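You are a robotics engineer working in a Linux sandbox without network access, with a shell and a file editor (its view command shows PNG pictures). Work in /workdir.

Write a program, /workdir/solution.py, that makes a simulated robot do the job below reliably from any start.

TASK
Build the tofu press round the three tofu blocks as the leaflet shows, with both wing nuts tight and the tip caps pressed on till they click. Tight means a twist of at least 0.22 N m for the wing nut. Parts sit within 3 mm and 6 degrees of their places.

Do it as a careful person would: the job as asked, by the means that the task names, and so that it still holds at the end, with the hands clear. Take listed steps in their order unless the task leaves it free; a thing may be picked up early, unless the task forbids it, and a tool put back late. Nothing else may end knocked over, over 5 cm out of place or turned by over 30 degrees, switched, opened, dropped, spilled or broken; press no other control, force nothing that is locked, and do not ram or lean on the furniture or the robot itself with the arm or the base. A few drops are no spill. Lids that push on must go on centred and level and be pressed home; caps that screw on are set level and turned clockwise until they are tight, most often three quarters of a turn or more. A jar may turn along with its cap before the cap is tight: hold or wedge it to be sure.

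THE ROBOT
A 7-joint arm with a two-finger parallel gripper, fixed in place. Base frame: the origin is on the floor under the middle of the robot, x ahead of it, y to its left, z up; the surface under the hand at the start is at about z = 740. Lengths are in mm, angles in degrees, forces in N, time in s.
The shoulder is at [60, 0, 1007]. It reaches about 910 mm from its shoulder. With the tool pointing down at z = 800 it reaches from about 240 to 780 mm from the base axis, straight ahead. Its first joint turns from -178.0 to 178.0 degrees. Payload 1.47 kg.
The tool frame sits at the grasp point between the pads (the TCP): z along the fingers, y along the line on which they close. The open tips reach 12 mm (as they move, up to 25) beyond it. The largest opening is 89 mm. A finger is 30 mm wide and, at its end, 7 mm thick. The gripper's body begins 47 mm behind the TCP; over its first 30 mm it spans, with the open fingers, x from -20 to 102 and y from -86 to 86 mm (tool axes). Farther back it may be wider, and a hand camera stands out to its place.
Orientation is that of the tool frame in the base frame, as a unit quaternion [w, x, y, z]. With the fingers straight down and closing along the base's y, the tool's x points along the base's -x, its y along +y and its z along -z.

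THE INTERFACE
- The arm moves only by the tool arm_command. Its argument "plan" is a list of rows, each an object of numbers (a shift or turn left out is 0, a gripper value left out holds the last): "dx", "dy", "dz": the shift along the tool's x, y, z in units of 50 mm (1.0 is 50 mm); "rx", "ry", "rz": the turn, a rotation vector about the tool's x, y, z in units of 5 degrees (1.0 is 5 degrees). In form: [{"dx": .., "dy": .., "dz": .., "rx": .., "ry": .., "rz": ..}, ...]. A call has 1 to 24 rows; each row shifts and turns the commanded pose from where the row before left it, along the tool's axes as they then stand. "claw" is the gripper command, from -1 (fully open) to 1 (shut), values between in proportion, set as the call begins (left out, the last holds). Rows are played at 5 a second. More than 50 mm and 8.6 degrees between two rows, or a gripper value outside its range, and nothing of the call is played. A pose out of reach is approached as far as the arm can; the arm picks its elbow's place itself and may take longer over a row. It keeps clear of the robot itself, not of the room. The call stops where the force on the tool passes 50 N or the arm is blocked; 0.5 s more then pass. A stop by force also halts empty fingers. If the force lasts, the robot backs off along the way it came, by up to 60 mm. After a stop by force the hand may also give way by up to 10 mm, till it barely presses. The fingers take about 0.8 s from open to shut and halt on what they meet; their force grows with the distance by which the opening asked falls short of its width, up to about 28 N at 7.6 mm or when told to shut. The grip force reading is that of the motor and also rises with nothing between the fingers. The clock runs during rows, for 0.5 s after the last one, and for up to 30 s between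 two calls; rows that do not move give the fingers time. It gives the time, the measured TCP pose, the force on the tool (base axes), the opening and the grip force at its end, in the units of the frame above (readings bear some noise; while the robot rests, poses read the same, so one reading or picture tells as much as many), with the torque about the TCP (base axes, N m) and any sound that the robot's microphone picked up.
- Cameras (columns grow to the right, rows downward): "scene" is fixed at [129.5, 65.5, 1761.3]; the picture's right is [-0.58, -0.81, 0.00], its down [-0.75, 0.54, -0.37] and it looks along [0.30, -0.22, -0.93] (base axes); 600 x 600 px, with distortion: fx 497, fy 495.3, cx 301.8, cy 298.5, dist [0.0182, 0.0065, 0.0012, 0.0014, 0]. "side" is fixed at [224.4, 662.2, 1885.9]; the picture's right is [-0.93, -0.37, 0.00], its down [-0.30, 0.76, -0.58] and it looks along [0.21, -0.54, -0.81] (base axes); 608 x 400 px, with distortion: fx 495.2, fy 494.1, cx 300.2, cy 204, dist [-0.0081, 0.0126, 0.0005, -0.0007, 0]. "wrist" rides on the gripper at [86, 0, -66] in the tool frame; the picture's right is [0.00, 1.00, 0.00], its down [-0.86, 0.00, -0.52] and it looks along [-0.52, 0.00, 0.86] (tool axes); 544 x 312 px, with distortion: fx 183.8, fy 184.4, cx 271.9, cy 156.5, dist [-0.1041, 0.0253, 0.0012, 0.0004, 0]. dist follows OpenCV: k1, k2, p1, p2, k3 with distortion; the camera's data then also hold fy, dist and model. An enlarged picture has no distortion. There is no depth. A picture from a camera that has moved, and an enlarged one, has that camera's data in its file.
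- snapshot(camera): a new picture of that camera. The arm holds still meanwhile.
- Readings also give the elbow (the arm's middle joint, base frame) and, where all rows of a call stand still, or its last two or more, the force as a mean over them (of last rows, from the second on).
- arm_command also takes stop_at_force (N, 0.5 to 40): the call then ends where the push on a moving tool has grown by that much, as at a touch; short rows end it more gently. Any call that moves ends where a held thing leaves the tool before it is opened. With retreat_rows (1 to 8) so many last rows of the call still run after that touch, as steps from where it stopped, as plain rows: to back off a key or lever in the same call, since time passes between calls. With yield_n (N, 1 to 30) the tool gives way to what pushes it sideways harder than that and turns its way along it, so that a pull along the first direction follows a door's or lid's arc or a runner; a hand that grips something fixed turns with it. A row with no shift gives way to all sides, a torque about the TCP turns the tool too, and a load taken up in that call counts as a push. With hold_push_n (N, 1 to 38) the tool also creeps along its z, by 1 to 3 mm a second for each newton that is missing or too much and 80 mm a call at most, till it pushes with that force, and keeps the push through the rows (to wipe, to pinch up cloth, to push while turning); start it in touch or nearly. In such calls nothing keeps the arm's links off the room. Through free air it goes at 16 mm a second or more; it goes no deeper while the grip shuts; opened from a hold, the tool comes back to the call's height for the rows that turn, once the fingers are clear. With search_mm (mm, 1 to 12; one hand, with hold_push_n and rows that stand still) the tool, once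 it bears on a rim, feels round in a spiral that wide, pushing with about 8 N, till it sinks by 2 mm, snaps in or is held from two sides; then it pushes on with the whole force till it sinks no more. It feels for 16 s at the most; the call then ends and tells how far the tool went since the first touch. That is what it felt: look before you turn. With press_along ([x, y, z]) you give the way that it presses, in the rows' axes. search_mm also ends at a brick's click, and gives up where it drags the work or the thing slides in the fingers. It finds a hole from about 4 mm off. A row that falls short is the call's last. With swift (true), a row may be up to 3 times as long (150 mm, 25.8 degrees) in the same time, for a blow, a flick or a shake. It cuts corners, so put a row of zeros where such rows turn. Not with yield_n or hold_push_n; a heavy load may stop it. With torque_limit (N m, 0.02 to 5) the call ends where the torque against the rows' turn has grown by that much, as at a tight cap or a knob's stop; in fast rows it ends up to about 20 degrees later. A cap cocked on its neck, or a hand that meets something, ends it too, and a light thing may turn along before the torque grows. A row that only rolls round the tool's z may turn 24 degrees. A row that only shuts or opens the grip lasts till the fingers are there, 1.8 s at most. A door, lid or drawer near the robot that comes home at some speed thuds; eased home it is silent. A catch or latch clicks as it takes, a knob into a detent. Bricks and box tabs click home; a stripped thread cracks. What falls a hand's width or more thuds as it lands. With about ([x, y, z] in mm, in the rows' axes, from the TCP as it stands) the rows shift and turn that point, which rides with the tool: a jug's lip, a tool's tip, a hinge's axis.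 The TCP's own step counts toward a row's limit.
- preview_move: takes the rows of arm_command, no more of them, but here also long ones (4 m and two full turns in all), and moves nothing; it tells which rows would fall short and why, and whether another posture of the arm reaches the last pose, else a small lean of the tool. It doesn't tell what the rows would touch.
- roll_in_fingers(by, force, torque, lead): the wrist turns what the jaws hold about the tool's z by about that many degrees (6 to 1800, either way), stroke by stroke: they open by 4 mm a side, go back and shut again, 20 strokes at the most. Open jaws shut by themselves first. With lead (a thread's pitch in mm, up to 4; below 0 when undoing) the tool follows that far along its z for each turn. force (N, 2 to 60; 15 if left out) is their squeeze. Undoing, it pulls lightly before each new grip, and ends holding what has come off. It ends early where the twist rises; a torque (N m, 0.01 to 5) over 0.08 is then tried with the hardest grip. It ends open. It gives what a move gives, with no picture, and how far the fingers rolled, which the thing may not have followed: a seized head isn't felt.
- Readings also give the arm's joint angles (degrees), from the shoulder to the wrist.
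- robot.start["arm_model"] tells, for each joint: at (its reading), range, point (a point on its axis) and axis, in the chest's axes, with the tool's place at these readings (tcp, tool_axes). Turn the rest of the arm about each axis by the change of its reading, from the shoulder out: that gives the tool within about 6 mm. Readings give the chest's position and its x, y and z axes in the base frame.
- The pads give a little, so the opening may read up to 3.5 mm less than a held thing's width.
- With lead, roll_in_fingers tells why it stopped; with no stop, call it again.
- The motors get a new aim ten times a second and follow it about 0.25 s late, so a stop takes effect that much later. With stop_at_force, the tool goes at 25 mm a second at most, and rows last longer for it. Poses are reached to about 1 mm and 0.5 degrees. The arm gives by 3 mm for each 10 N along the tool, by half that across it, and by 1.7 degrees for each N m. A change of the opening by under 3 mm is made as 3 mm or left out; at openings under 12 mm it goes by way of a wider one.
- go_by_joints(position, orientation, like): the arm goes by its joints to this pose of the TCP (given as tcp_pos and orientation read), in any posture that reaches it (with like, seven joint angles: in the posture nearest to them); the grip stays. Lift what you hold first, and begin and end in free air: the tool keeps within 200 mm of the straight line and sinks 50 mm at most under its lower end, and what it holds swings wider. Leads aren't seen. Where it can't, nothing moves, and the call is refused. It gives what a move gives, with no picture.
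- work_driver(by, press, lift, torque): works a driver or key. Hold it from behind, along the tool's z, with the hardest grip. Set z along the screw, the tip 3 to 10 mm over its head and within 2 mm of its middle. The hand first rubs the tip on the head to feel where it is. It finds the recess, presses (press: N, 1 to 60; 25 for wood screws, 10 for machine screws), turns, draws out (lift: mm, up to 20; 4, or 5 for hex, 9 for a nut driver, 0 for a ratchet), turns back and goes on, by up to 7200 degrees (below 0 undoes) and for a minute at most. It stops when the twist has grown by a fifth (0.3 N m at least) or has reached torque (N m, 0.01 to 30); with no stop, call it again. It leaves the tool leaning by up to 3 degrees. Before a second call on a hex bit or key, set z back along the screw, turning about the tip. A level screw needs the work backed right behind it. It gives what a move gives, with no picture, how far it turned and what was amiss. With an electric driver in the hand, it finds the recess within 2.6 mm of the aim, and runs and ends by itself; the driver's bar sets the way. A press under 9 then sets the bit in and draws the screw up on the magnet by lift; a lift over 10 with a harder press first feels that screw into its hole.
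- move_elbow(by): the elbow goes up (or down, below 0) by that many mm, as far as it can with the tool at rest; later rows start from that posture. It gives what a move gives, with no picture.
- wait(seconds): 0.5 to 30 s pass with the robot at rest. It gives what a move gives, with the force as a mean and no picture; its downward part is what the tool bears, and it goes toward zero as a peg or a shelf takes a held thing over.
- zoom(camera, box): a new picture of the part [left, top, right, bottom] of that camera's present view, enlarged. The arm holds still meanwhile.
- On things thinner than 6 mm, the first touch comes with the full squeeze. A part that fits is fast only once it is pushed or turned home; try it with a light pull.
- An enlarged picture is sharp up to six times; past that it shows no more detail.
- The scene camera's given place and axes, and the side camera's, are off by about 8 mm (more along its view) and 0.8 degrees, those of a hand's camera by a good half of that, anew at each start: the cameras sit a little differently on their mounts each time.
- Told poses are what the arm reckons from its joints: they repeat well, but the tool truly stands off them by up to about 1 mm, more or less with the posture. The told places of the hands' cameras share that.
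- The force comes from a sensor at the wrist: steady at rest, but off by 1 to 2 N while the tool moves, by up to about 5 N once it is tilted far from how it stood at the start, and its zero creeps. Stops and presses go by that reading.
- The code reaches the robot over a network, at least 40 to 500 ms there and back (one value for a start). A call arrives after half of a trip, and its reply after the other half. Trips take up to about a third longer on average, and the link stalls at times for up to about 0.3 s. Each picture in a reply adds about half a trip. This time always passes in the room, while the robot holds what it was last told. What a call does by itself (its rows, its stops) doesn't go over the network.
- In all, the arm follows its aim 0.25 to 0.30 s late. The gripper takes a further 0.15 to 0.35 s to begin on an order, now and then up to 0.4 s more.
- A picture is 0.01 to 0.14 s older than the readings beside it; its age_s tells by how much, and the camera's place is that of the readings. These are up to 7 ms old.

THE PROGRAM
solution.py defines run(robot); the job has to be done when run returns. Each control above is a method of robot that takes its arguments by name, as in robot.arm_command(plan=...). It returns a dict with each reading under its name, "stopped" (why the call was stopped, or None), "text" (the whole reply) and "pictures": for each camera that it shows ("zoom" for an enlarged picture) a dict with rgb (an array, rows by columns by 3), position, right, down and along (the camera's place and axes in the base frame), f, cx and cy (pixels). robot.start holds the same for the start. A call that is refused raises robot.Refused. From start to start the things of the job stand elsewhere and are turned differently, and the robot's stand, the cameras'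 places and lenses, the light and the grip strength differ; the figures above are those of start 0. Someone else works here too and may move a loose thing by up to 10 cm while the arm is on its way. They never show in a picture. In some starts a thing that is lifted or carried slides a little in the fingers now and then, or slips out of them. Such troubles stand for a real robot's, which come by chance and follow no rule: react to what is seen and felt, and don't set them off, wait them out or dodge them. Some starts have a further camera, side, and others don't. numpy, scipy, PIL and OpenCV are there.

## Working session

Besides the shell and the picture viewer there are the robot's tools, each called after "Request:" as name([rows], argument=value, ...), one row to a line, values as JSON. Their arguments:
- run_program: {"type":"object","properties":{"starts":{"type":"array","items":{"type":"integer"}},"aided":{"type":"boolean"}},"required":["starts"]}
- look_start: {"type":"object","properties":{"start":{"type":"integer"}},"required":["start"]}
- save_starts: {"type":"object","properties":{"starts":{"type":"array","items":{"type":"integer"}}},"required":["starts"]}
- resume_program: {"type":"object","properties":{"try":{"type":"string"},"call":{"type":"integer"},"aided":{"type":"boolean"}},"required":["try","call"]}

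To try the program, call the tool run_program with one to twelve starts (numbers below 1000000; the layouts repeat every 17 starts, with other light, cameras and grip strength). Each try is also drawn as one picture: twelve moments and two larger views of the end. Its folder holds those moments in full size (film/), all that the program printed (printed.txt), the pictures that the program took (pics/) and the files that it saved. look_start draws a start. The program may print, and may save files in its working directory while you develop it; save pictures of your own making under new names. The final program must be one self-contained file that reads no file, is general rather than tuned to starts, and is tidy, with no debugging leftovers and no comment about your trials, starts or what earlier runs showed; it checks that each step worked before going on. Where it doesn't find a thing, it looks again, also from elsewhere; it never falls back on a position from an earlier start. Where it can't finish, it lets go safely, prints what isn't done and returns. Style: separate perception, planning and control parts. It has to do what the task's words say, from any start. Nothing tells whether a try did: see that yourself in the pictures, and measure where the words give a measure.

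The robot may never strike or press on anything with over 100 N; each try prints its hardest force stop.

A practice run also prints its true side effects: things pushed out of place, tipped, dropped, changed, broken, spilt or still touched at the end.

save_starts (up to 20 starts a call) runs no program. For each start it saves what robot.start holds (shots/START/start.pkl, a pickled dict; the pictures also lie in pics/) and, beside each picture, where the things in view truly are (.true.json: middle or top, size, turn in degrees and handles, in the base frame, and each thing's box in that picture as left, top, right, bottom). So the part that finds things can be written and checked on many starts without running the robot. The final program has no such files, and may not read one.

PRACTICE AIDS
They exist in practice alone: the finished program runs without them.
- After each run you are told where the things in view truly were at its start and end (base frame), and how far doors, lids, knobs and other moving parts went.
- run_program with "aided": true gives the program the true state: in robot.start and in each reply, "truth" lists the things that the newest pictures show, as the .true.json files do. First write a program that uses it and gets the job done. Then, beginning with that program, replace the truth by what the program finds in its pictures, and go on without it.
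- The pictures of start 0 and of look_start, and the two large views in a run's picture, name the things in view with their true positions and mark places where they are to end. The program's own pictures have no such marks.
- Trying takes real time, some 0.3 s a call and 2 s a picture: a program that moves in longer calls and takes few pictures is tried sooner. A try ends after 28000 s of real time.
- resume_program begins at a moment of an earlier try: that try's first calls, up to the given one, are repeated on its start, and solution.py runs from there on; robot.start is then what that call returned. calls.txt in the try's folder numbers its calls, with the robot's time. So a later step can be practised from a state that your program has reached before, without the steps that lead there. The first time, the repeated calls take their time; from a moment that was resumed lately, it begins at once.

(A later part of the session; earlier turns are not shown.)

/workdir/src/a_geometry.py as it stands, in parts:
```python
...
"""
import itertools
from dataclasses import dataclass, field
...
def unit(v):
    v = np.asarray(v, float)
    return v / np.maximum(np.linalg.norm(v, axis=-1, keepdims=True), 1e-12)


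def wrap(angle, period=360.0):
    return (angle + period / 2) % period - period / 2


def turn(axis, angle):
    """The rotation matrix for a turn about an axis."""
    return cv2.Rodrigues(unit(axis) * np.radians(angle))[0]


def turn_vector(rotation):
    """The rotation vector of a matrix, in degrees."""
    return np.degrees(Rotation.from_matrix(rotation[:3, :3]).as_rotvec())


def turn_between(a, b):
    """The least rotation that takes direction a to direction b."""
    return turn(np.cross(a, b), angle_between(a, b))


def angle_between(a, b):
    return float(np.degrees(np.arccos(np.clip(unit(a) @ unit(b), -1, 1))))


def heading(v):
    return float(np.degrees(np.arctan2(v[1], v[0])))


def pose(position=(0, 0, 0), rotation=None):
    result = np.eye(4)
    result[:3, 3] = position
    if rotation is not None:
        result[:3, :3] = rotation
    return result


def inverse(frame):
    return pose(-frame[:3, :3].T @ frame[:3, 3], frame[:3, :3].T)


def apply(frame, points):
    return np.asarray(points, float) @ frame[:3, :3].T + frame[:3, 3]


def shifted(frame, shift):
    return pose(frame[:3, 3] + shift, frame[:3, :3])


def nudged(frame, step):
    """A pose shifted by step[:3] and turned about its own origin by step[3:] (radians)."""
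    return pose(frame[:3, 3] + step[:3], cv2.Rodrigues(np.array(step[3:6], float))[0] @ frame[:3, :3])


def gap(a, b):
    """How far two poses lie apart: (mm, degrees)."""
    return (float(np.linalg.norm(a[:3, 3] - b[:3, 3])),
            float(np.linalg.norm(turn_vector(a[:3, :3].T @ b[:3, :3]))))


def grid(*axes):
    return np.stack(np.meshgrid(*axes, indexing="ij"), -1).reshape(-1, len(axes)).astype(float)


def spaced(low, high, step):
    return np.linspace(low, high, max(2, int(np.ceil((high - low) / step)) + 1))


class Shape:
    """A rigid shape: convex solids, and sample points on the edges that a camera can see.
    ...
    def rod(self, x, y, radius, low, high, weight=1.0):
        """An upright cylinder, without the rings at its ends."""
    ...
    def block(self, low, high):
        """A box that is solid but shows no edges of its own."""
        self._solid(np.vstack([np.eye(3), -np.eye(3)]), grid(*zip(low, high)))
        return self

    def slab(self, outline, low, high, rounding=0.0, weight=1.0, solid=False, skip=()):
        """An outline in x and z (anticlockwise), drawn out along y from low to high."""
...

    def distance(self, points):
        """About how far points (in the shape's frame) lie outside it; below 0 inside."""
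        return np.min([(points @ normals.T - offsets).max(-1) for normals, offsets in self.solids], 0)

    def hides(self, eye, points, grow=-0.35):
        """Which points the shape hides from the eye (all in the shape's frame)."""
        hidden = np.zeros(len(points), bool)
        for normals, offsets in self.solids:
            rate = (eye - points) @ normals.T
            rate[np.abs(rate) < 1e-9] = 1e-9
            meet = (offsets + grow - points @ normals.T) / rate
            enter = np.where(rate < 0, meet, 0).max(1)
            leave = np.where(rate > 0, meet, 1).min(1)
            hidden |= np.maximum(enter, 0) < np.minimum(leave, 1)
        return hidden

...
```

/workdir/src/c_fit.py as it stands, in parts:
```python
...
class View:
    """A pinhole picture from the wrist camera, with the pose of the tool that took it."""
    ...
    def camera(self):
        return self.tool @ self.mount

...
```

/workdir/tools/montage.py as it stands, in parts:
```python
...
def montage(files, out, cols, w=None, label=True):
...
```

View /tmp/m.png

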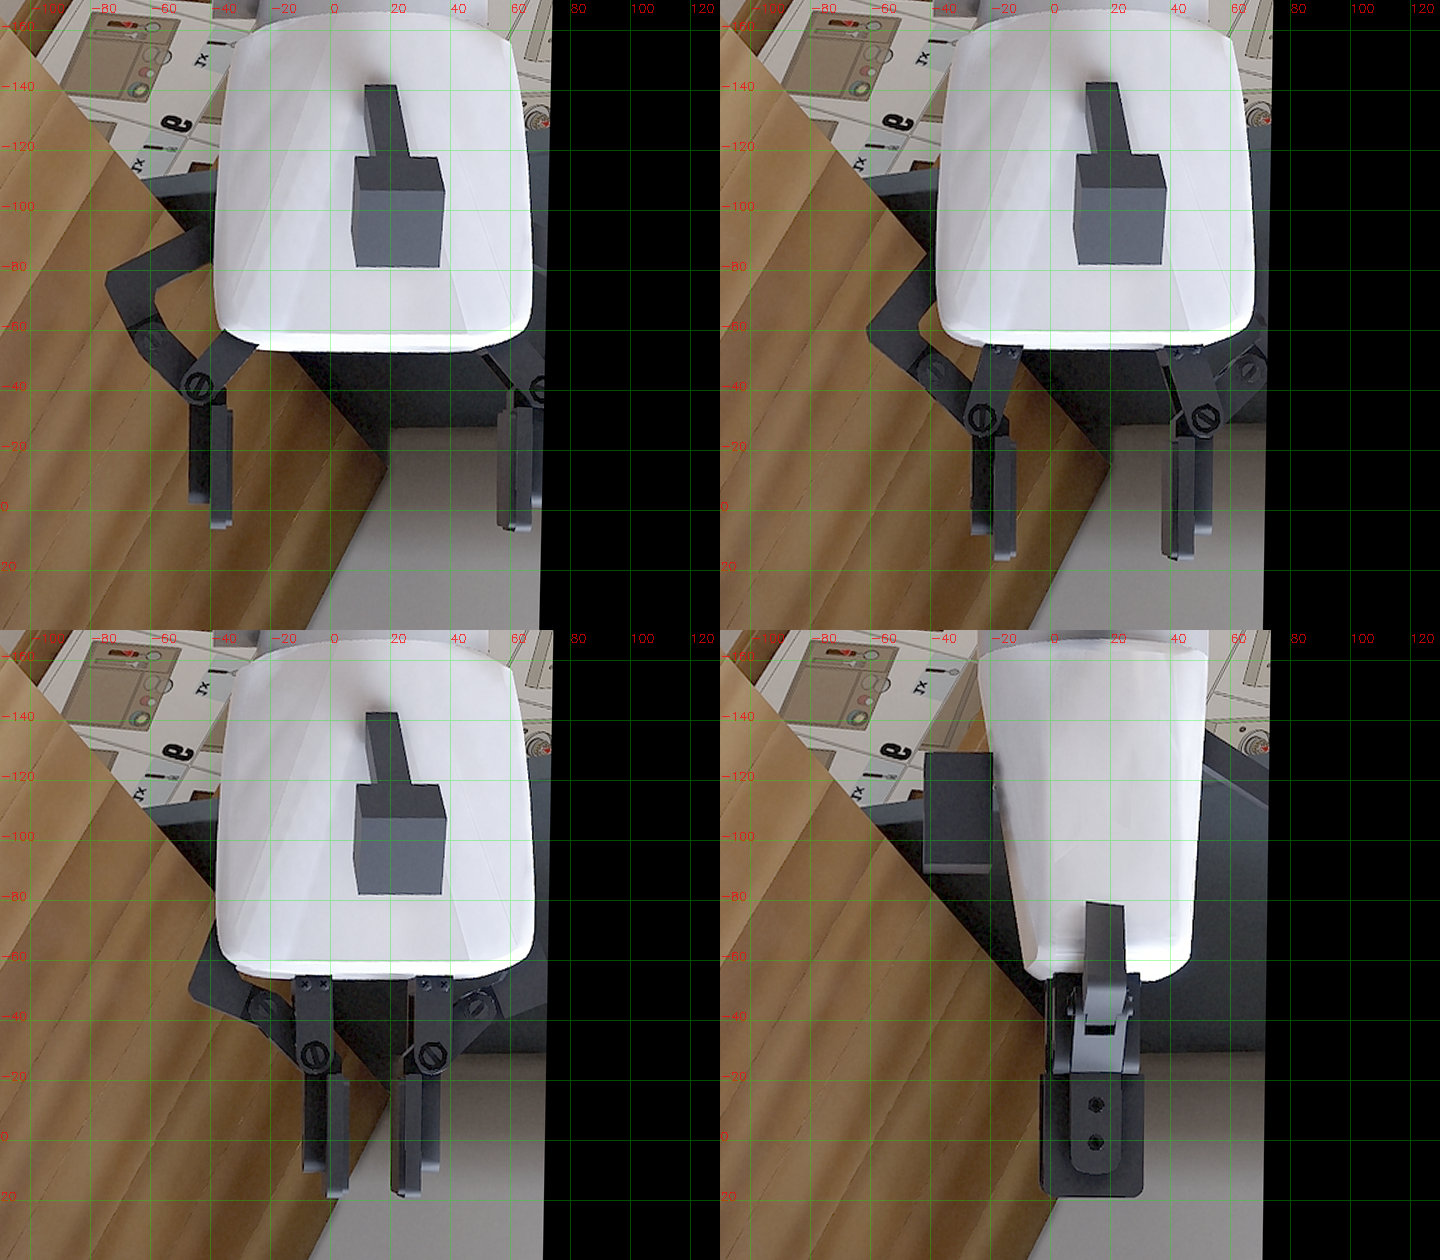

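```bash
cd /workdir; cat > src/b_parts.py <<'EOF'
from a_geometry import *  # BUILD-DROP

# ======================================================================================
# Models: the hand, the parts of the press, and where the leaflet puts them
# ======================================================================================

WIDEST = 88.8
PAD_HALF_WIDTH, PAD_LENGTH = 15.0, 37.0
CAMERA_MOUNT = pose((86.5, 0, -66.6), [[0, -0.856, -0.517], [1, 0, 0], [0, -0.517, 0.856]])

# Heights and distances in the frame of the press, whose origin is the middle of its underside.
FLOOR, POST_X, SHOULDER, POST_TOP = 16.0, 98.0, 100.0, 150.0
WALL_X, WALL_Y, TOFU_PITCH = 58.0, 34.0, 33.0
MAT_THICKNESS = 10.0


def tip_depth(opening):
    """How far the finger tips reach beyond the TCP: they swing on links of 55 mm."""
    return np.sqrt(55.0 ** 2 - (opening / 2 - 8.9) ** 2) - 30.2


def gripper_shape(opening):
    """The hand in the tool frame. All but the fingers has some room to spare."""
    return _gripper_shape(round(float(opening)))


@functools.lru_cache(maxsize=None)
def _gripper_shape(opening):
    shape, inner, tip = Shape(8), opening / 2, tip_depth(opening)
    for side in (-1, 1):
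        shape.box((-16, side * inner, tip - 38), (16, side * (inner + 6.8), tip))
        shape.box((-8.5, side * (inner + 6), tip - 40), (8.5, side * (inner + 15), tip - 7.5))
        shape.box((-18, side * min(inner + 2, 25), -50), (18, side * (inner + 21), tip - 38))
        shape.box((-12, side * (inner + 20), -90), (12, side * (58 + 0.75 * inner), tip - 47))
    shape.spacing = 20
    shape.slab([(-42, -155), (42, -155), (30, -45), (-30, -45)], -57, 57, solid=True)
    return shape.slab([(30, -145), (119, -105), (104, -61), (72, -66), (30, -118)], -17, 17, solid=True)


def base_shape():
    shape = Shape(6).block((-125, -75, 0), (125, 75, FLOOR))
    for side in (-1, 1):
        shape.box((-125, side * 75, 0), (125, side * 70.3, 20), 0.4, 0.5)
        shape.box((side * 125, -75, 0), (side * 120.3, 75, 20), 0.4, 0.5)
    shape.spacing = 3
    for side in (-1, 1):
        x = side * POST_X
        shape.rod(x, 0, 6.9, FLOOR, SHOULDER, 0.4).ring((x, 0, SHOULDER - 0.4), 6.9, 1, 0.3)
        shape.rod(x, 0, 3.9, SHOULDER, POST_TOP - 1).ring((x, 0, POST_TOP), 3.0, 1, hole=True)
        shape.rod(side * 40, 0, 2.9, FLOOR, 21).ring((side * 40, 0, 21.5), 2.9, 1, 0.8)
        for y in (-WALL_Y, WALL_Y):
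            shape.box((side * 75.6, y - 9.4, FLOOR), (side * 80, y + 9.4, 27), 0.4)
            for cheek in (-1, 1):
                shape.box((side * 75.6, y + cheek * 5.5, FLOOR), (side * 65.3, y + cheek * 9.4, 27), 0.4)
    return shape


def plate_shape():
    shape = Shape(3).box((-52, -28, -5), (52, 28, 5), 0.3)
    for x, y, face in itertools.product(range(-40, 41, 16), (-16, 0, 16), (-1, 1)):
        shape.ring((x, y, 5 * face), 3.5 if abs(x) == 40 and y == 0 else 1.7, face, hole=True, weight=0.5)
    return shape


def wall_shape(half_length, slot_x, up):
    """A wall with two slots to half its height, which open upward (up 1) or downward (-1)."""
    inner, outer = slot_x - 5.6, slot_x + 5.6
    half = [(half_length, -30), (half_length, 30), (outer, 30), (outer, -0.4), (inner, -0.4), (inner, 30)]
    outline = half + [(-x, z) for x, z in half[::-1]]
    shape = Shape(3.3).slab([(up * x, up * z) for x, z in outline], -5, 5, 0.4)
    for left, right, top in ((-half_length, half_length, -0.4), (-half_length, -outer, 30),
                             (-inner, inner, 30), (outer, half_length, 30)):
        low, high = sorted((-30 * up, top * up))
        shape.block((left, -5, low), (right, 5, high))
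    return shape


def bar_shape():
    shape = Shape(4).box((-113, -14, -6), (113, 14, 6), 0.4)
    for side, face in itertools.product((-1, 1), repeat=2):
        shape.ring((side * POST_X, 0, 6 * face), 4.7, face, hole=True)
    return shape


def washer_shape():
    shape = Shape(2).rod(0, 0, 12, -3.4, 3.4).block((-7, -7, -4), (7, 7, 4))
    for face in (-1, 1):
        shape.ring((0, 0, 4 * face), 12, face, 1.2).ring((0, 0, 3.7 * face), 4.7, face, hole=True)
    return shape


def nut_shape():
    shape = Shape(1.9).rod(0, 0, 9, -10, 2.2).ring((0, 0, 2.7), 9, 1, 0.6).ring((0, 0, -10), 9, -1, 0.6)
    shape.ring((0, 0, 2.1), 4.3, 1, hole=True).ring((0, 0, -9.8), 4.3, -1, hole=True)
    wing = [(8.5, -8), (19.8, -3.8), (20.6, 7.3), (18.6, 9.6), (13.4, 9.9), (8.5, 2.6)]
    for outline in (wing, [(-x, z) for x, z in wing[::-1]]):
        shape.slab(outline, -1.9, 1.9, 0.3, solid=True, skip=[5])
    return shape


def cap_shape():
    shape = Shape(2).rod(0, 0, 7.9, -8, 7.2).ring((0, 0, 8), 7.9, 1, 1.5).ring((0, 0, -8), 7.9, -1, 0.6)
    return shape.ring((0, 0, 8), 6.2, 1, hole=True, weight=0.4).ring((0, 0, -8), 4.3, -1, hole=True, weight=0.4)


@dataclass(eq=False)
class Hold:
    """A way to take a part: the line on which the fingers close, the width, and the face they touch."""

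    axis: np.ndarray
    width: float
    face: np.ndarray
    depths: tuple
    offsets: tuple


def flat_hold(axis, width, low, high, depths, offsets):
    return Hold(axis, width, grid(*[spaced(a, b, 1.5) if a < b else [a] for a, b in zip(low, high)]),
                depths, offsets)


@dataclass(eq=False)
class Kind:
    """A kind of part, in a frame at its middle with z up as it is built in."""

    name: str
    shape: Shape
    colour: str
    places: list
    holds: list
    rests: tuple
    entry: float
    reversible: bool = False
    round: bool = False
    on_post: bool = False

    @property
    def radius(self):
        return float(np.linalg.norm(self.shape.corners, axis=1).max())

    def below(self, rotation):
        """How far the part reaches below its middle when it is turned so."""
        return float(-(self.shape.corners @ rotation[2, :3]).min())

    def righted(self, frame):
        """Of the poses that look alike, the one whose z points up the most."""
        return frame @ pose(rotation=turn(Y, 180)) if self.reversible and frame[2, 2] < 0 else frame

    def error(self, frame, goal):
        """How far a pose is from a goal or from one that looks alike: (mm, degrees)."""
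        if self.reversible and frame[:3, 2] @ goal[:3, 2] < 0:
            frame = frame @ pose(rotation=turn(Y, 180))
        if self.on_post:
            return gap(frame, goal)[0], angle_between(frame[:3, 2], goal[:3, 2])
        return min(gap(frame @ pose(rotation=turn(Z, a)), goal) for a in (0, 180))


def on_posts(height):
    return [pose((side * POST_X, 0, height)) for side in (-1, 1)]


PLATE = Kind("drain plate", plate_shape(), "white", [pose((0, 0, FLOOR + 5))],
             [flat_hold(Y, 56, (-52, 0, -5), (52, 0, 5), (8.3, 7, 5.5), (0, 8, 16, 22, 28, 36))],
             rests=(Z,), entry=13, reversible=True)
TOFU = Kind("tofu block", Shape(3).box((-15.5, -25, -21), (15.5, 25, 21), 1.7), "cream",
            [pose((x, 0, FLOOR + 31)) for x in (0, -TOFU_PITCH, TOFU_PITCH)],
            [flat_hold(Y, 50, (-15, 0, -20), (15, 0, 20), (32, 26, 20), (0, 4, 8)),
             flat_hold(X, 31, (0, -24, -20), (0, 24, 20), (32, 26, 20), (0, 6, 12))],
            rests=(Z, X, Y), entry=46, reversible=True)
LONG_WALL = Kind("long wall", wall_shape(75, WALL_X, 1), "wood",
                 [pose((0, side * WALL_Y, FLOOR + 30)) for side in (-1, 1)],
                 [flat_hold(Y, 10, (-52, 0, 0), (52, 0, 30), (20, 13, 6.6), (0, 8, 16, 26, 38))],
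                 rests=(Z, Y), entry=56)
SHORT_WALL = Kind("short wall", wall_shape(51, WALL_Y, -1), "dark wood",
                  [pose((side * WALL_X, 0, FLOOR + 30), turn(Z, 90)) for side in (-1, 1)],
                  [flat_hold(Y, 10, (-51, 0, 0), (51, 0, 30), (20, 13, 6.6), (0, 6, 11, 18, 26, 34, 42))],
                  rests=(Z, Y), entry=64)
BLOCK = Kind("press block", Shape(4).box((-52, -28, -16), (52, 28, -5.5), 0.5).box((-45, -11, -5.5), (45, 11, 16), 0.6),
             "wood", [pose((0, 0, FLOOR + 68))],
             [flat_hold(Y, 22, (-45, 0, -5), (45, 0, 16), (17, 13, 9), (0, 8, 16, 24, 32))],
             rests=(Z, -Z), entry=13)
BAR = Kind("cross bar", bar_shape(), "steel", [pose((0, 0, SHOULDER + 6))],
           [flat_hold(Y, 28, (-60, 0, -6), (60, 0, 6), (10, 8, 6, 4.5), (0, 12, 24, 40))],
           rests=(Z, Y), entry=55, reversible=True)
WASHER = Kind("nylon washer", washer_shape(), "white", on_posts(SHOULDER + 16),
              [flat_hold(Y, 24, (0, 0, -3), (0, 0, 3), (5.6, 4.5), (0, 4, 7, 10))],
              rests=(Z, X), entry=43, reversible=True, round=True, on_post=True)
NUT = Kind("wing nut", nut_shape(), "brass", on_posts(SHOULDER + 30),
           [flat_hold(X, 41.1, (0, 0, -3), (0, 0, 7.5), (13, 10, 7), (0, 4, 7, 10)),
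            flat_hold(Y, 18, (0, 0, -9), (0, 0, 2), (10, 7.5), (0, 4, 8))],
           rests=(Z, Y, -Z), entry=35, on_post=True)
CAP = Kind("tip cap", cap_shape(), "black", on_posts(POST_TOP - 4),
           [flat_hold(Y, 16, (0, 0, -7), (0, 0, 6.5), (11, 9, 7), (0, 4, 7, 10))],
           rests=(Z, X, -Z), entry=18, round=True, on_post=True)

LEAFLET_ORDER = (PLATE, TOFU, LONG_WALL, SHORT_WALL, BLOCK, BAR, WASHER, NUT, CAP)
BASE = Kind("base", base_shape(), "slate", [], [], rests=(Z,), entry=0)
EOF
sed -i 's/^import itertools/import functools\nimport itertools/' src/a_geometry.py
cat > src/e_plan.py <<'EOF'
from d_detect import *  # BUILD-DROP

# ======================================================================================
# Planning: the arm's reach, the room that the hand needs, viewpoints and ways
# ======================================================================================


class Kinematics:
    """The arm's geometry. Postures keep the elbow straight above the arm's line."""

    FREE = [0, 1, 3, 4, 5, 6]
    LEAST_ELBOW_BEND, LEAST_WRIST_BEND = 37.0, 10.0

    def __init__(self, start):
        model = start["arm_model"]
        chest = pose(start["chest position"], np.transpose(start["chest axes"]))
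        self.at = np.array(model["at"], float)
        self.low, self.high = (np.array(model["range"], float) + [6, -6]).T
        self.low[3] = self.LEAST_ELBOW_BEND
        self.points = apply(chest, model["point"])
        self.axes = unit(np.array(model["axis"]) @ chest[:3, :3].T)
        self.tool = chest @ pose(model["tcp"], Rotation.from_matrix(np.transpose(model["tool_axes"])).as_matrix())
        self.shoulder = self.points[0]
        self.twists = np.zeros((7, 4, 4))
        for twist, point, axis in zip(self.twists, self.points, self.axes):
            twist[:3, :3] = np.cross(np.eye(3), axis)
            twist[:3, 3] = np.cross(point, axis)

    def forward(self, joints):
        """The tool's pose, and each joint's point and axis."""
        angles = np.radians(joints - self.at)[:, None, None]
        steps = np.eye(4) + np.sin(angles) * self.twists + (1 - np.cos(angles)) * (self.twists @ self.twists)
        links = np.array(list(itertools.accumulate(steps, np.matmul)))
        return (links[-1] @ self.tool, np.einsum("nij,nj->ni", links[:, :3, :3], self.points) + links[:, :3, 3],
                np.einsum("nij,nj->ni", links[:, :3, :3], self.axes))

    def outward(self, point):
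        """The level direction from the shoulder to a point."""
        return unit((point - self.shoulder) * [1, 1, 0])

    def solve(self, goal):
        """The joint angles for a pose of the tool, or None if it is out of easy reach."""
        flange = goal[:3, 3] - goal[:3, 2] * (self.tool[:3, 2] @ (self.tool[:3, 3] - self.points[5]))
        if np.linalg.norm(flange - self.shoulder) > 730:
            return None
        bearing = heading(flange - self.shoulder)
        upright = turn_between(goal[:3, 2], -Z) @ goal[:3, 0]
        joints = np.array([bearing, 0, 0, 110, 0, 70, wrap(bearing - heading(upright))], float)
        for _ in range(30):
            tool, points, axes = self.forward(joints)
            error = np.concatenate([goal[:3, 3] - tool[:3, 3],
                                    200 * cv2.Rodrigues(goal[:3, :3] @ tool[:3, :3].T)[0].ravel()])
            if np.linalg.norm(error) < 0.3:
                joints = wrap(joints)
                easy = abs(joints[5]) > self.LEAST_WRIST_BEND and abs(joints[4]) < 110
                return joints if easy and (joints > self.low).all() and (joints < self.high).all() else None
            jacobian = np.hstack([np.cross(axes, tool[:3, 3] - points), 200 * axes])[self.FREE]
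            step = np.degrees(np.linalg.solve(jacobian @ jacobian.T + 30 * np.eye(6), jacobian @ error))
            joints[self.FREE] += step * min(1.0, 25 / np.abs(step).max())
        return None

    def balls(self, joints):
        """Centres of balls that cover the wrist (the first four) and the forearm."""
        tool, points, _ = self.forward(joints)
        wrist = [tool[:3, 3] - back * tool[:3, 2] for back in (185, 225, 265)]
        return np.array(wrist + [points[5] + share * (points[3] - points[5]) for share in (0, 0.2, 0.4, 0.7)])


@dataclass(eq=False)
class Part:
    """One part: where it was last seen, and its place in the press once it is built in."""

    kind: Kind
    frame: np.ndarray
    place: np.ndarray = None


class World:
    """What is known to stand on the table."""

    ARM_RADIUS = 62.0

    def __init__(self, kinematics, table):
        self.kinematics, self.table = kinematics, table
        self.base = None
        self.mats, self.fixtures, self.parts = [], [], []
        self.column = Shape(40).rod(0, 0, 72, -400, 70), pose(kinematics.shoulder)

    def set_base(self, frame):
        for part in self.parts:
            if part.place is not None:
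                part.frame = frame @ inverse(self.base) @ part.frame
        self.base = frame

    def things(self, without=None):
        """Shapes and poses of the base and the parts."""
        found = [(part.kind.shape, part.frame) for part in self.parts if part is not without]
        return found + ([(BASE.shape, self.base)] if self.base is not None else [])

    def obstacles(self, without=None):
        return self.things(without) + self.mats + self.fixtures + [self.column]

    def ground(self, points):
        """The height of the table or mat under points."""
        height = np.full(np.shape(points)[:-1], self.table)
        for shape, frame in self.mats:
            inside = (np.abs(apply(inverse(frame), points)[..., :2]) < shape.corners.max(0)[:2]).all(-1)
            height = np.where(inside, self.table + MAT_THICKNESS, height)
        return height

    def is_clear(self, shape, frame, margin, obstacles):
        """Whether a shape keeps a margin from the table and from the obstacles."""
        points = apply(frame, shape.skin)
        if points[:, 2].min() < self.table + margin:
            return False
        for other, place in obstacles:
            local = apply(inverse(place), points)
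            if (local.min(0) > other.bounds[1] + margin).any() or (local.max(0) < other.bounds[0] - margin).any():
                continue
            if other.touches(local, margin) or shape.touches(apply(inverse(frame) @ place, other.skin), margin):
                return False
        return True

    def arm_is_clear(self, joints, obstacles):
        balls = self.kinematics.balls(joints)
        if balls[:, 2].min() < self.table + self.ARM_RADIUS + 10:
            return False
        return not any(shape.touches(apply(inverse(frame), balls), self.ARM_RADIUS) for shape, frame in obstacles)

    def posture(self, tool, opening, margin, obstacles):
        """Joint angles for a pose at which hand and arm are clear of the obstacles, or None."""
        if not self.is_clear(gripper_shape(opening), tool, margin, obstacles):
            return None
        joints = self.kinematics.solve(tool)
        return joints if joints is not None and self.arm_is_clear(joints, obstacles) else None


def pointing_down(yaw):
    """The tool's axes with the fingers straight down and the camera toward a heading."""
    return turn(Z, yaw) @ np.diag([1.0, -1.0, -1.0])


def leaning(bearing, tilt):
    """The direction that leans from straight up toward a heading."""
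    return turn(Z, bearing) @ turn(Y, tilt) @ Z


def plan_view(world, target, distance, wish, rolls=(0, 40, -40, 80, -80, 120, -120), unlike=(), subject=None):
    """A tool pose from which the camera sees a point, from about the wished direction, or None."""
    sight = CAMERA_MOUNT[:3, :3] @ unit([0, -0.3, 1])
    bearing = heading(world.kinematics.outward(target))
    others = [leaning(a, tilt) for tilt in (12, 24, 36, 48) for a in range(0, 360, 30)]
    obstacles = world.obstacles()
    for direction in [wish] + sorted(others, key=lambda d: angle_between(d, wish)):
        eye = target + distance * direction
        if any(angle_between(direction, d) < 22 for d in unlike):
            continue
        if subject and any(shape.hides(apply(inverse(frame), eye), apply(inverse(frame), [target + 15 * direction]), 3)[0]
                           for shape, frame in world.things(subject) + world.fixtures):
            continue
        for roll in rolls:
            axes = pointing_down(bearing + roll)
            axes = turn_between(axes @ sight, -direction) @ axes
            tool = pose(eye - axes @ CAMERA_MOUNT[:3, 3], axes)
            if world.posture(tool, WIDEST, 25, obstacles) is not None:
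                return tool
    return None


def plan_way(world, joints, goal, opening, load=None, part=None):
    """Poses and postures that lead by joint moves to a goal, as low as is clear; None if there are none.

    The load is the pose in the tool frame of a part that is carried.
    """
    kinematics, obstacles = world.kinematics, world.obstacles(part)
    start, end = kinematics.forward(joints)[0], kinematics.solve(goal)
    bodies = [(gripper_shape(opening), np.eye(4))] + ([(part.kind.shape, load)] if part else [])

    def raised(tool, height):
        for inward in (0, 25, 60, 120, -40):
            lifted = shifted(tool, (height - tool[2, 3]) * Z - inward * kinematics.outward(tool[:3, 3]))
            posture = kinematics.solve(lifted)
            if posture is not None:
                return [(lifted, posture)]
        return []

    def is_clear(a, b):
        for share in spaced(0, 1, 1 / (np.abs((b - a) * [9, 9, 9, 7, 4, 4, 2]).max() / 12 + 1))[1:-1]:
            posture = a + share * (b - a)
            tool = kinematics.forward(posture)[0]
            margin = min(22.0, 0.25 * min(gap(tool, start)[0], gap(tool, goal)[0]) - 1)
            if not (all(world.is_clear(shape, tool @ at, margin, obstacles) for shape, at in bodies)
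                    and (margin < 10 or world.arm_is_clear(posture, obstacles))):
                return False
        return True

    if end is None:
        return None
    for height in world.table + np.array([0, 130, 170, 210, 250, 300, 360, 430]):
        way = [step for tool in (start, goal) if height > tool[2, 3] + 10 for step in raised(tool, height)]
        way.append((goal, end))
        postures = [joints] + [posture for _, posture in way]
        if all(is_clear(a, b) for a, b in zip(postures, postures[1:])):
            return way
    return None
EOF
python3 - <<'EOF'
s=open('/workdir/src/a_geometry.py').read()
old=s[s.index("    def distance(self, points):"):s.index("    def hides(")]
new='''    @functools.cached_property
    def bounds(self):
        return np.array([self.corners.min(0), self.corners.max(0)])

    @functools.cached_property
    def skin(self):
        """Points spread over the shape's edges and round sides."""
        limb = self.edges[self.edges[:, 13] > 0]
        sides = [limb[:, :3] + limb[:, 12:13] * turn(Z, a)[:, 0] for a in range(0, 360, 60)]
        return np.vstack([self.corners, self.edges[self.edges[:, 13] == 0, :3]] + sides)

    def distance(self, points):
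        """About how far points (in the shape's frame) lie outside it; below 0 inside."""
        return np.min([(points @ normals.T - offsets).max(-1) for normals, offsets in self.solids], 0)

    def touches(self, points, margin):
        """Whether any of the points (in the shape's frame) comes nearer than a margin."""
        near = points[((points > self.bounds[0] - margin) & (points < self.bounds[1] + margin)).all(1)]
        return len(near) > 0 and self.distance(near).min() < margin

'''
open('/workdir/src/a_geometry.py','w').write(s.replace(old,new))
EOF
echo "from c_fit import *  # BUILD-DROP" > src/d_detect.py
echo "from e_plan import *  # BUILD-DROP" > src/f_grasp.py
cat > src/g_control.py <<'EOF'
from f_grasp import *  # BUILD-DROP

# ======================================================================================
# Control: the arm, the gripper and the wrist camera
# ======================================================================================


class Setback(Exception):
    """A step did not work out."""


class Arm:
    """Moves the tool. It keeps track of the commanded pose, from which the rows of a call count."""

    def __init__(self, robot):
        self.robot, self.state = robot, robot.start
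        self.aim = self.tool

    @property
    def tool(self):
        return pose(self.state["tcp_pos"], Rotation.from_quat(np.roll(self.state["orientation"], -1)).as_matrix())

    @property
    def joints(self):
        return np.array(self.state["joint angles"], float)

    @property
    def opening(self):
        return float(self.state["grip_width"])

    @property
    def squeeze(self):
        return float(self.state["grasp_force"])

    @property
    def force(self):
        return np.array(self.state.get("mean force", self.state["wrist_force"]), float)

    @staticmethod
    def _rows(start, goal, speed, spin):
        shift, rotation = goal[:3, 3] - start[:3, 3], turn_vector(start[:3, :3].T @ goal[:3, :3])
        angle = np.linalg.norm(rotation)
        count = int(np.ceil(max(np.linalg.norm(shift) / (speed / 5), angle / (spin / 5), 1)))
        rows = []
        for i in range(count):
            local = shift @ start[:3, :3] @ turn(rotation, angle * i / count)
            values = np.concatenate([local / 50, rotation / 5]) / count
            rows.append(dict(zip(("dx", "dy", "dz", "rx", "ry", "rz"), values.tolist())))
        return rows

    def move(self, *goals, speed=120.0, spin=35.0, settle=2, **options):
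        """Goes through poses in straight lines (mm and degrees a second). Returns why it stopped, if it did."""
        starts = (self.aim,) + goals[:-1]
        rows = [row for a, b in zip(starts, goals) for row in self._rows(a, b, speed, spin)] + [{}] * settle
        for first in range(0, len(rows), 24):
            self.state = self.robot.arm_command(plan=rows[first:first + 24], **options)
            if self.state["stopped"]:
                break
        tool, goal = self.tool, goals[-1]
        line = unit(goal[:3, 3] - starts[-1][:3, 3])
        if self.state["stopped"] and set(options) == {"stop_at_force"}:
            self.aim = shifted(goal, line * (line @ (tool[:3, 3] - goal[:3, 3])))
        elif self.state["stopped"] or {"hold_push_n", "yield_n"} & set(options):
            self.aim = tool
        elif np.linalg.norm(self.force) > 4 or gap(starts[-1], goal)[0] < 1.5:
            self.aim = goal
        else:
            error = np.concatenate([tool[:3, 3] - goal[:3, 3], np.radians(turn_vector(tool @ inverse(goal)))])
            self.aim = nudged(goal, error * (0.5 if np.linalg.norm(error[:3]) < 1.2 else 0.9))
        return self.state["stopped"]

    def swing(self, goal, joints):
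        """Goes to a pose by the joints. Returns why it stopped, if it did."""
        orientation = np.roll(Rotation.from_matrix(goal[:3, :3]).as_quat(), 1)
        try:
            self.state = self.robot.go_by_joints(position=goal[:3, 3].tolist(), orientation=orientation.tolist(),
                                                 like=joints.tolist())
        except self.robot.Refused as refusal:
            return str(refusal)
        self.aim = self.tool
        return self.state["stopped"]

    def grip(self, opening):
        claw = float(np.clip(1 - 2 * opening / WIDEST, -1, 1))
        self.state = self.robot.arm_command(plan=[{}], claw=claw)

    def rest(self):
        self.state = self.robot.wait(seconds=0.5)


class Camera:
    """Takes enlarged pictures with the wrist camera."""

    FIELD = np.array([1.5, 0.85])
    SHARPEST = 6.0

    def __init__(self, arm):
        self.arm, self.mount = arm, CAMERA_MOUNT
        lens = arm.robot.start["pictures"]["wrist"]
        self.size = np.array(lens["rgb"].shape[1::-1], float)
        self.matrix = np.array([[lens["f"], 0, lens["cx"]], [0, lens.get("fy", lens["f"]), lens["cy"]], [0, 0, 1]])
        self.distortion = np.array(lens.get("dist", np.zeros(5)), float)
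        self.offsets = []

    def _zoom(self, low, high):
        """The picture of a box given in undistorted picture coordinates at a depth of 1."""
        rays = grid(np.linspace(low[0], high[0], 3), np.linspace(low[1], high[1], 3), [1])
        pixels = cv2.projectPoints(rays, np.zeros(3), np.zeros(3), self.matrix, self.distortion)[0][:, 0]
        box = np.clip([pixels.min(0) - 1, pixels.max(0) + 1], 0, self.size)
        return self.arm.robot.zoom(camera="wrist", box=box.ravel().tolist())["pictures"]["zoom"]

    def _tool_at(self, picture):
        """The tool's pose from the camera's told place, which is finer than the arm's reading."""
        axes = Rotation.from_matrix(np.transpose([picture["right"], picture["down"], picture["along"]]))
        tool = pose(picture["position"], axes.as_matrix()) @ inverse(CAMERA_MOUNT)
        if len(self.offsets) < 15:
            self.offsets.append(self.arm.tool[:3, 3] - tool[:3, 3])
        return shifted(tool, np.median(self.offsets, 0))

    def view(self, points=None, tiles=1):
        """A view that shows the given points (or all ahead of the fingers), pieced from so many pictures."""
        low, high = -self.FIELD, self.FIELD * [1, 0.2]
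        if points is not None:
            local = apply(inverse(self.arm.tool @ self.mount), points)
            flat = np.clip(local[:, :2] / np.maximum(local[:, 2:], 5), -self.FIELD, self.FIELD)
            low, high = flat.min(0), flat.max(0)
        whole = self.size / self.matrix[0, 0]
        layouts = [np.array([across, down]) for across in range(1, tiles + 1) for down in range(1, tiles // across + 1)]
        zooms = [min(self.SHARPEST, *(whole * layout / (high - low + 1e-6))) for layout in layouts]
        best = int(np.argmax([zoom * 0.97 ** layout.prod() for zoom, layout in zip(zooms, layouts)]))
        layout, span = layouts[best], np.minimum(whole * layouts[best] / zooms[best], 2 * self.FIELD)
        low = np.clip((low + high - span) / 2, -self.FIELD, self.FIELD - span)
        cells = grid(range(layout[0]), range(layout[1]))
        pictures = [self._zoom(low + span * cell / layout, low + span * (cell + 1) / layout) for cell in cells]
        rgb, focal, centre = pictures[0]["rgb"], pictures[0]["f"], (pictures[0]["cx"], pictures[0]["cy"])
        if len(pictures) > 1:
            focal = max(picture["f"] for picture in pictures)
            centre, size = -low * focal, (span * focal).astype(int)
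            rgb = np.zeros((size[1], size[0], 3), np.uint8)
            for cell, picture in zip(cells, pictures):
                scale = focal / picture["f"]
                warp = np.column_stack([scale * np.eye(2), centre - scale * np.array([picture["cx"], picture["cy"]])])
                left, top = (size * cell / layout).astype(int)
                rgb[top:, left:] = cv2.warpAffine(picture["rgb"], warp, size.tolist(), flags=cv2.INTER_CUBIC,
                                                  borderMode=cv2.BORDER_REPLICATE)[top:, left:]
        return View(rgb, focal, centre, self._tool_at(pictures[-1]), self.mount, self.arm.opening)
EOF
cat > solution.py <<'EOF'
import sys,pickle,time; sys.path.insert(0,'/workdir/src')
from g_control import *
def run(robot):
    t0=time.time()
    arm=Arm(robot); cam=Camera(arm); kin=Kinematics(robot.start); w=World(kin,740.); out=[]
    truth={}
    for t in robot.start['truth']: truth.setdefault(t['name'],[]).append(np.array(t['centre']))
    def go(tool):
        r=arm.swing(tool,kin.solve(tool))
        if r: print(r)
        arm.rest()
    def keep(tag,v): out.append((tag,v.rgb,v.focal,v.centre,v.tool,v.opening))
    c=robot.start['pictures']['scene']; aimp=c['position']+c['along']*(740-c['position'][2])/c['along'][2]
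    b=heading(kin.outward(aimp))
    for db,r,pitch in ((-20,330,15),(15,440,38)):
        go(pose(kin.shoulder*[1,1,0]+turn(Z,b+db)@[r,0,1210],pointing_down(b+db/3)@turn(Y,pitch))); keep('over',cam.view(None,3))
    B=truth['tofu press base'][0]*[1,1,0]+[0,0,790]; b=heading(kin.outward(B))
    ring=lambda c,r,h: np.array([c+turn(Z,a)@[r,0,z] for a in range(0,360,30) for z in h])
    for az,tilt,roll in ((-100,25,-130),(-70,28,-60),(180,25,0),(0,12,0),(70,28,60),(100,25,130)):
        go(plan_view(w,B,370,leaning(b+az,tilt),rolls=(roll,roll*.7))); keep('base',cam.view(np.vstack([ring(B,140,[-45]),ring(B,105,[100])]),2))
    def scan(tag,C,rad):
        b=heading(kin.outward(C)); used=[]
        for az,tilt in ((-90,22),(180,18),(90,22)):
            T=plan_view(w,C,470,leaning(b+az,tilt),unlike=used); used.append((T@CAMERA_MOUNT)[:3,3]-C); go(T); keep(tag,cam.view(ring(C,rad,[0,30]),4))
    scan('walls',np.mean(truth['short wall'],0)*[1,1,0]+[0,0,750],210)
    small=np.array(sum((truth.get(k,[]) for k in ('nylon washer','wing nut','tip cap','press block','drain plate')),[]))
    scan('near',(small.min(0)+small.max(0))/2,200); scan('far',np.mean(truth['tofu block'],0),200)
    pickle.dump(out,open('survey.pkl','wb')); print(round(time.time()-t0))
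EOF
```

```text
(no output)
```

Request:
run_program(starts=[0,16], aided=true)

```text
start 0: the program ran to its end; ended at 97 s after 76 calls; force stops 0; side effects: none; picture: runs/011_start0/film.png
truly, at the start (base frame, mm): tofu press base middle [543.0, -77.0, 815.0], turned 3.0 degrees; drain plate middle [488.0, -255.0, 755.0], turned -90.0 degrees; tofu block middle [594.0, -314.0, 771.0], turned 104.0 degrees; tofu block middle [750.0, -271.0, 761.0], turned -149.0 degrees; tofu block middle [604.0, -460.0, 761.0], turned -114.0 degrees; long wall middle [513.0, 210.0, 780.0], turned -88.0 degrees; short wall middle [393.0, 206.0, 780.0], turned -88.0 degrees; long wall middle [573.0, 213.0, 780.0], turned -88.0 degrees; short wall middle [453.0, 208.0, 780.0], turned -88.0 degrees; press block middle [422.0, -466.0, 762.0], turned 142.0 degrees; cross bar middle [300.0, 175.0, 760.0], turned 107.0 degrees; nylon washer middle [445.0, -342.0, 754.0], turned 37.0 degrees; nylon washer middle [300.0, -349.0, 754.0], turned 161.0 degrees; wing nut middle [303.0, -449.0, 752.0], turned 85.0 degrees; tip cap middle [326.0, -268.0, 758.0], turned 117.0 degrees; wing nut middle [391.0, -278.0, 760.0], turned 176.0 degrees
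truly, at the end (base frame, mm): tofu press base middle [543.0, -77.0, 815.0], turned 3.0 degrees; drain plate middle [488.0, -255.0, 755.0], turned -90.0 degrees; tofu block middle [594.0, -314.0, 771.0], turned 104.0 degrees; tofu block middle [750.0, -271.0, 761.0], turned -149.0 degrees; tofu block middle [604.0, -460.0, 761.0], turned -114.0 degrees; long wall middle [513.0, 210.0, 780.0], turned -88.0 degrees; short wall middle [393.0, 206.0, 780.0], turned -88.0 degrees; long wall middle [573.0, 213.0, 780.0], turned -88.0 degrees; short wall middle [453.0, 208.0, 780.0], turned -88.0 degrees; press block middle [422.0, -466.0, 762.0], turned 142.0 degrees; cross bar middle [300.0, 175.0, 760.0], turned 107.0 degrees; nylon washer middle [445.0, -342.0, 754.0], turned 37.0 degrees; nylon washer middle [300.0, -349.0, 754.0], turned 161.0 degrees; wing nut middle [303.0, -449.0, 752.0], turned 85.0 degrees; tip cap middle [326.0, -268.0, 758.0], turned 117.0 degrees; wing nut middle [391.0, -278.0, 760.0], turned 176.0 degrees
it found no way there; nothing moved
72

start 16: the program ran to its end; ended at 65 s after 82 calls; force stops 0; side effects: none; picture: runs/011_start16/film.png
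truly, at the start (base frame, mm): tofu press base middle [381.0, 430.0, 815.0], turned -170.0 degrees; drain plate middle [596.0, 306.0, 755.0], turned -45.0 degrees; tofu block middle [772.0, 450.0, 761.0], turned -41.0 degrees; tofu block middle [631.0, 376.0, 771.0], turned 33.0 degrees; tofu block middle [745.0, 298.0, 771.0], turned 55.0 degrees; long wall middle [241.0, 750.0, 780.0], turned -36.0 degrees; short wall middle [170.0, 653.0, 780.0], turned -36.0 degrees; long wall middle [276.0, 798.0, 780.0], turned -36.0 degrees; short wall middle [206.0, 701.0, 780.0], turned -36.0 degrees; press block middle [649.0, 71.0, 762.0], turned 39.0 degrees; cross bar middle [135.0, 604.0, 764.0], turned -36.0 degrees; nylon washer middle [651.0, 194.0, 754.0], turned 79.0 degrees; nylon washer middle [492.0, 238.0, 754.0], turned 9.0 degrees; wing nut middle [585.0, 119.0, 760.0], turned -82.0 degrees; tip cap middle [704.0, 182.0, 758.0], turned 39.0 degrees; wing nut middle [620.0, 217.0, 760.0], turned -137.0 degrees
truly, at the end (base frame, mm): tofu press base middle [381.0, 430.0, 815.0], turned -170.0 degrees; drain plate middle [596.0, 306.0, 755.0], turned -45.0 degrees; tofu block middle [772.0, 450.0, 761.0], turned -41.0 degrees; tofu block middle [631.0, 376.0, 771.0], turned 33.0 degrees; tofu block middle [745.0, 298.0, 771.0], turned 55.0 degrees; long wall middle [241.0, 750.0, 780.0], turned -36.0 degrees; short wall middle [170.0, 653.0, 780.0], turned -36.0 degrees; long wall middle [276.0, 798.0, 780.0], turned -36.0 degrees; short wall middle [206.0, 701.0, 780.0], turned -36.0 degrees; press block middle [649.0, 71.0, 762.0], turned 39.0 degrees; cross bar middle [135.0, 604.0, 764.0], turned -36.0 degrees; nylon washer middle [651.0, 194.0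, 754.0], turned 79.0 degrees; nylon washer middle [492.0, 238.0, 754.0], turned 9.0 degrees; wing nut middle [585.0, 119.0, 760.0], turned -82.0 degrees; tip cap middle [704.0, 182.0, 758.0], turned 39.0 degrees; wing nut middle [620.0, 217.0, 760.0], turned -137.0 degrees
55
```

```bash
cd /workdir; grep -n "go_by" runs/011_start0/calls.txt | cut -c1-60 | tr '\n' ';'; python3 - <<'EOF'
import sys,pickle,cv2,numpy as np; sys.path.insert(0,'tools'); from montage import montage
ims=[]
for r in ('011_start16',):
    S=pickle.load(open(f'runs/{r}/survey.pkl','rb'))
    print([(s[0],s[1].shape[:2],round(s[2])) for s in S])
    for i in (0,1,2,5,8,10,11,13,15):
        a=S[i][1][:,:,::-1]; k=min(560/a.shape[1],360/a.shape[0]); ims.append(cv2.resize(a,None,fx=k,fy=k,interpolation=cv2.INTER_AREA))
montage(ims,'/tmp/m.png',3)
print([s[4][:3,3].round().tolist() for s in pickle.load(open(f'runs/011_start0/survey.pkl','rb'))])
EOF
```

```text
1:1 3.5 s go_by_joints;5:5 8.3 s go_by_joints;9:9 14.2 s go_by_joints;13:13 19.4 s go_by_joints;17:17 25.0 s go_by_joints;21:21 30.3 s go_by_joints;25:25 35.1 s go_by_joints;29:29 40.5 s go_by_joints;33:33 45.9 s go_by_joints;39:39 52.4 s go_by_joints;45:45 58.9 s go_by_joints;51:51 66.9 s go_by_joints;58:58 75.6 s go_by_joints;62:62 81.3 s go_by_joints;66:66 87.3 s go_by_joints;72:72 94.0 s go_by_joints;[('over', (296, 871), 291), ('over', (296, 871), 291), ('base', (601, 524), 624), ('base', (602, 524), 651), ('base', (602, 525), 642), ('base', (602, 525), 664), ('base', (602, 524), 648), ('base', (601, 524), 638), ('walls', (577, 1006), 574), ('walls', (575, 1004), 591), ('walls', (578, 1008), 578), ('near', (599, 522), 584), ('near', (577, 1007), 624), ('near', (599, 523), 595), ('far', (579, 1009), 596), ('far', (578, 1008), 636), ('far',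 (579, 1011), 597)]
[[301.0, -226.0, 1210.0], [496.0, -63.0, 1210.0], [552.0, -150.0, 1072.0], [547.0, -153.0, 1072.0], [365.0, -48.0, 1019.0], [536.0, -76.0, 1082.0], [570.0, -6.0, 1072.0], [574.0, -10.0, 1072.0], [435.0, 52.0, 1107.0], [265.0, 116.0, 1094.0], [295.0, 296.0, 1107.0], [246.0, -407.0, 1114.0], [246.0, -407.0, 1114.0], [451.0, -216.0, 1114.0], [521.0, -435.0, 1121.0], [492.0, -255.0, 1109.0], [663.0, -194.0, 1121.0]]
```

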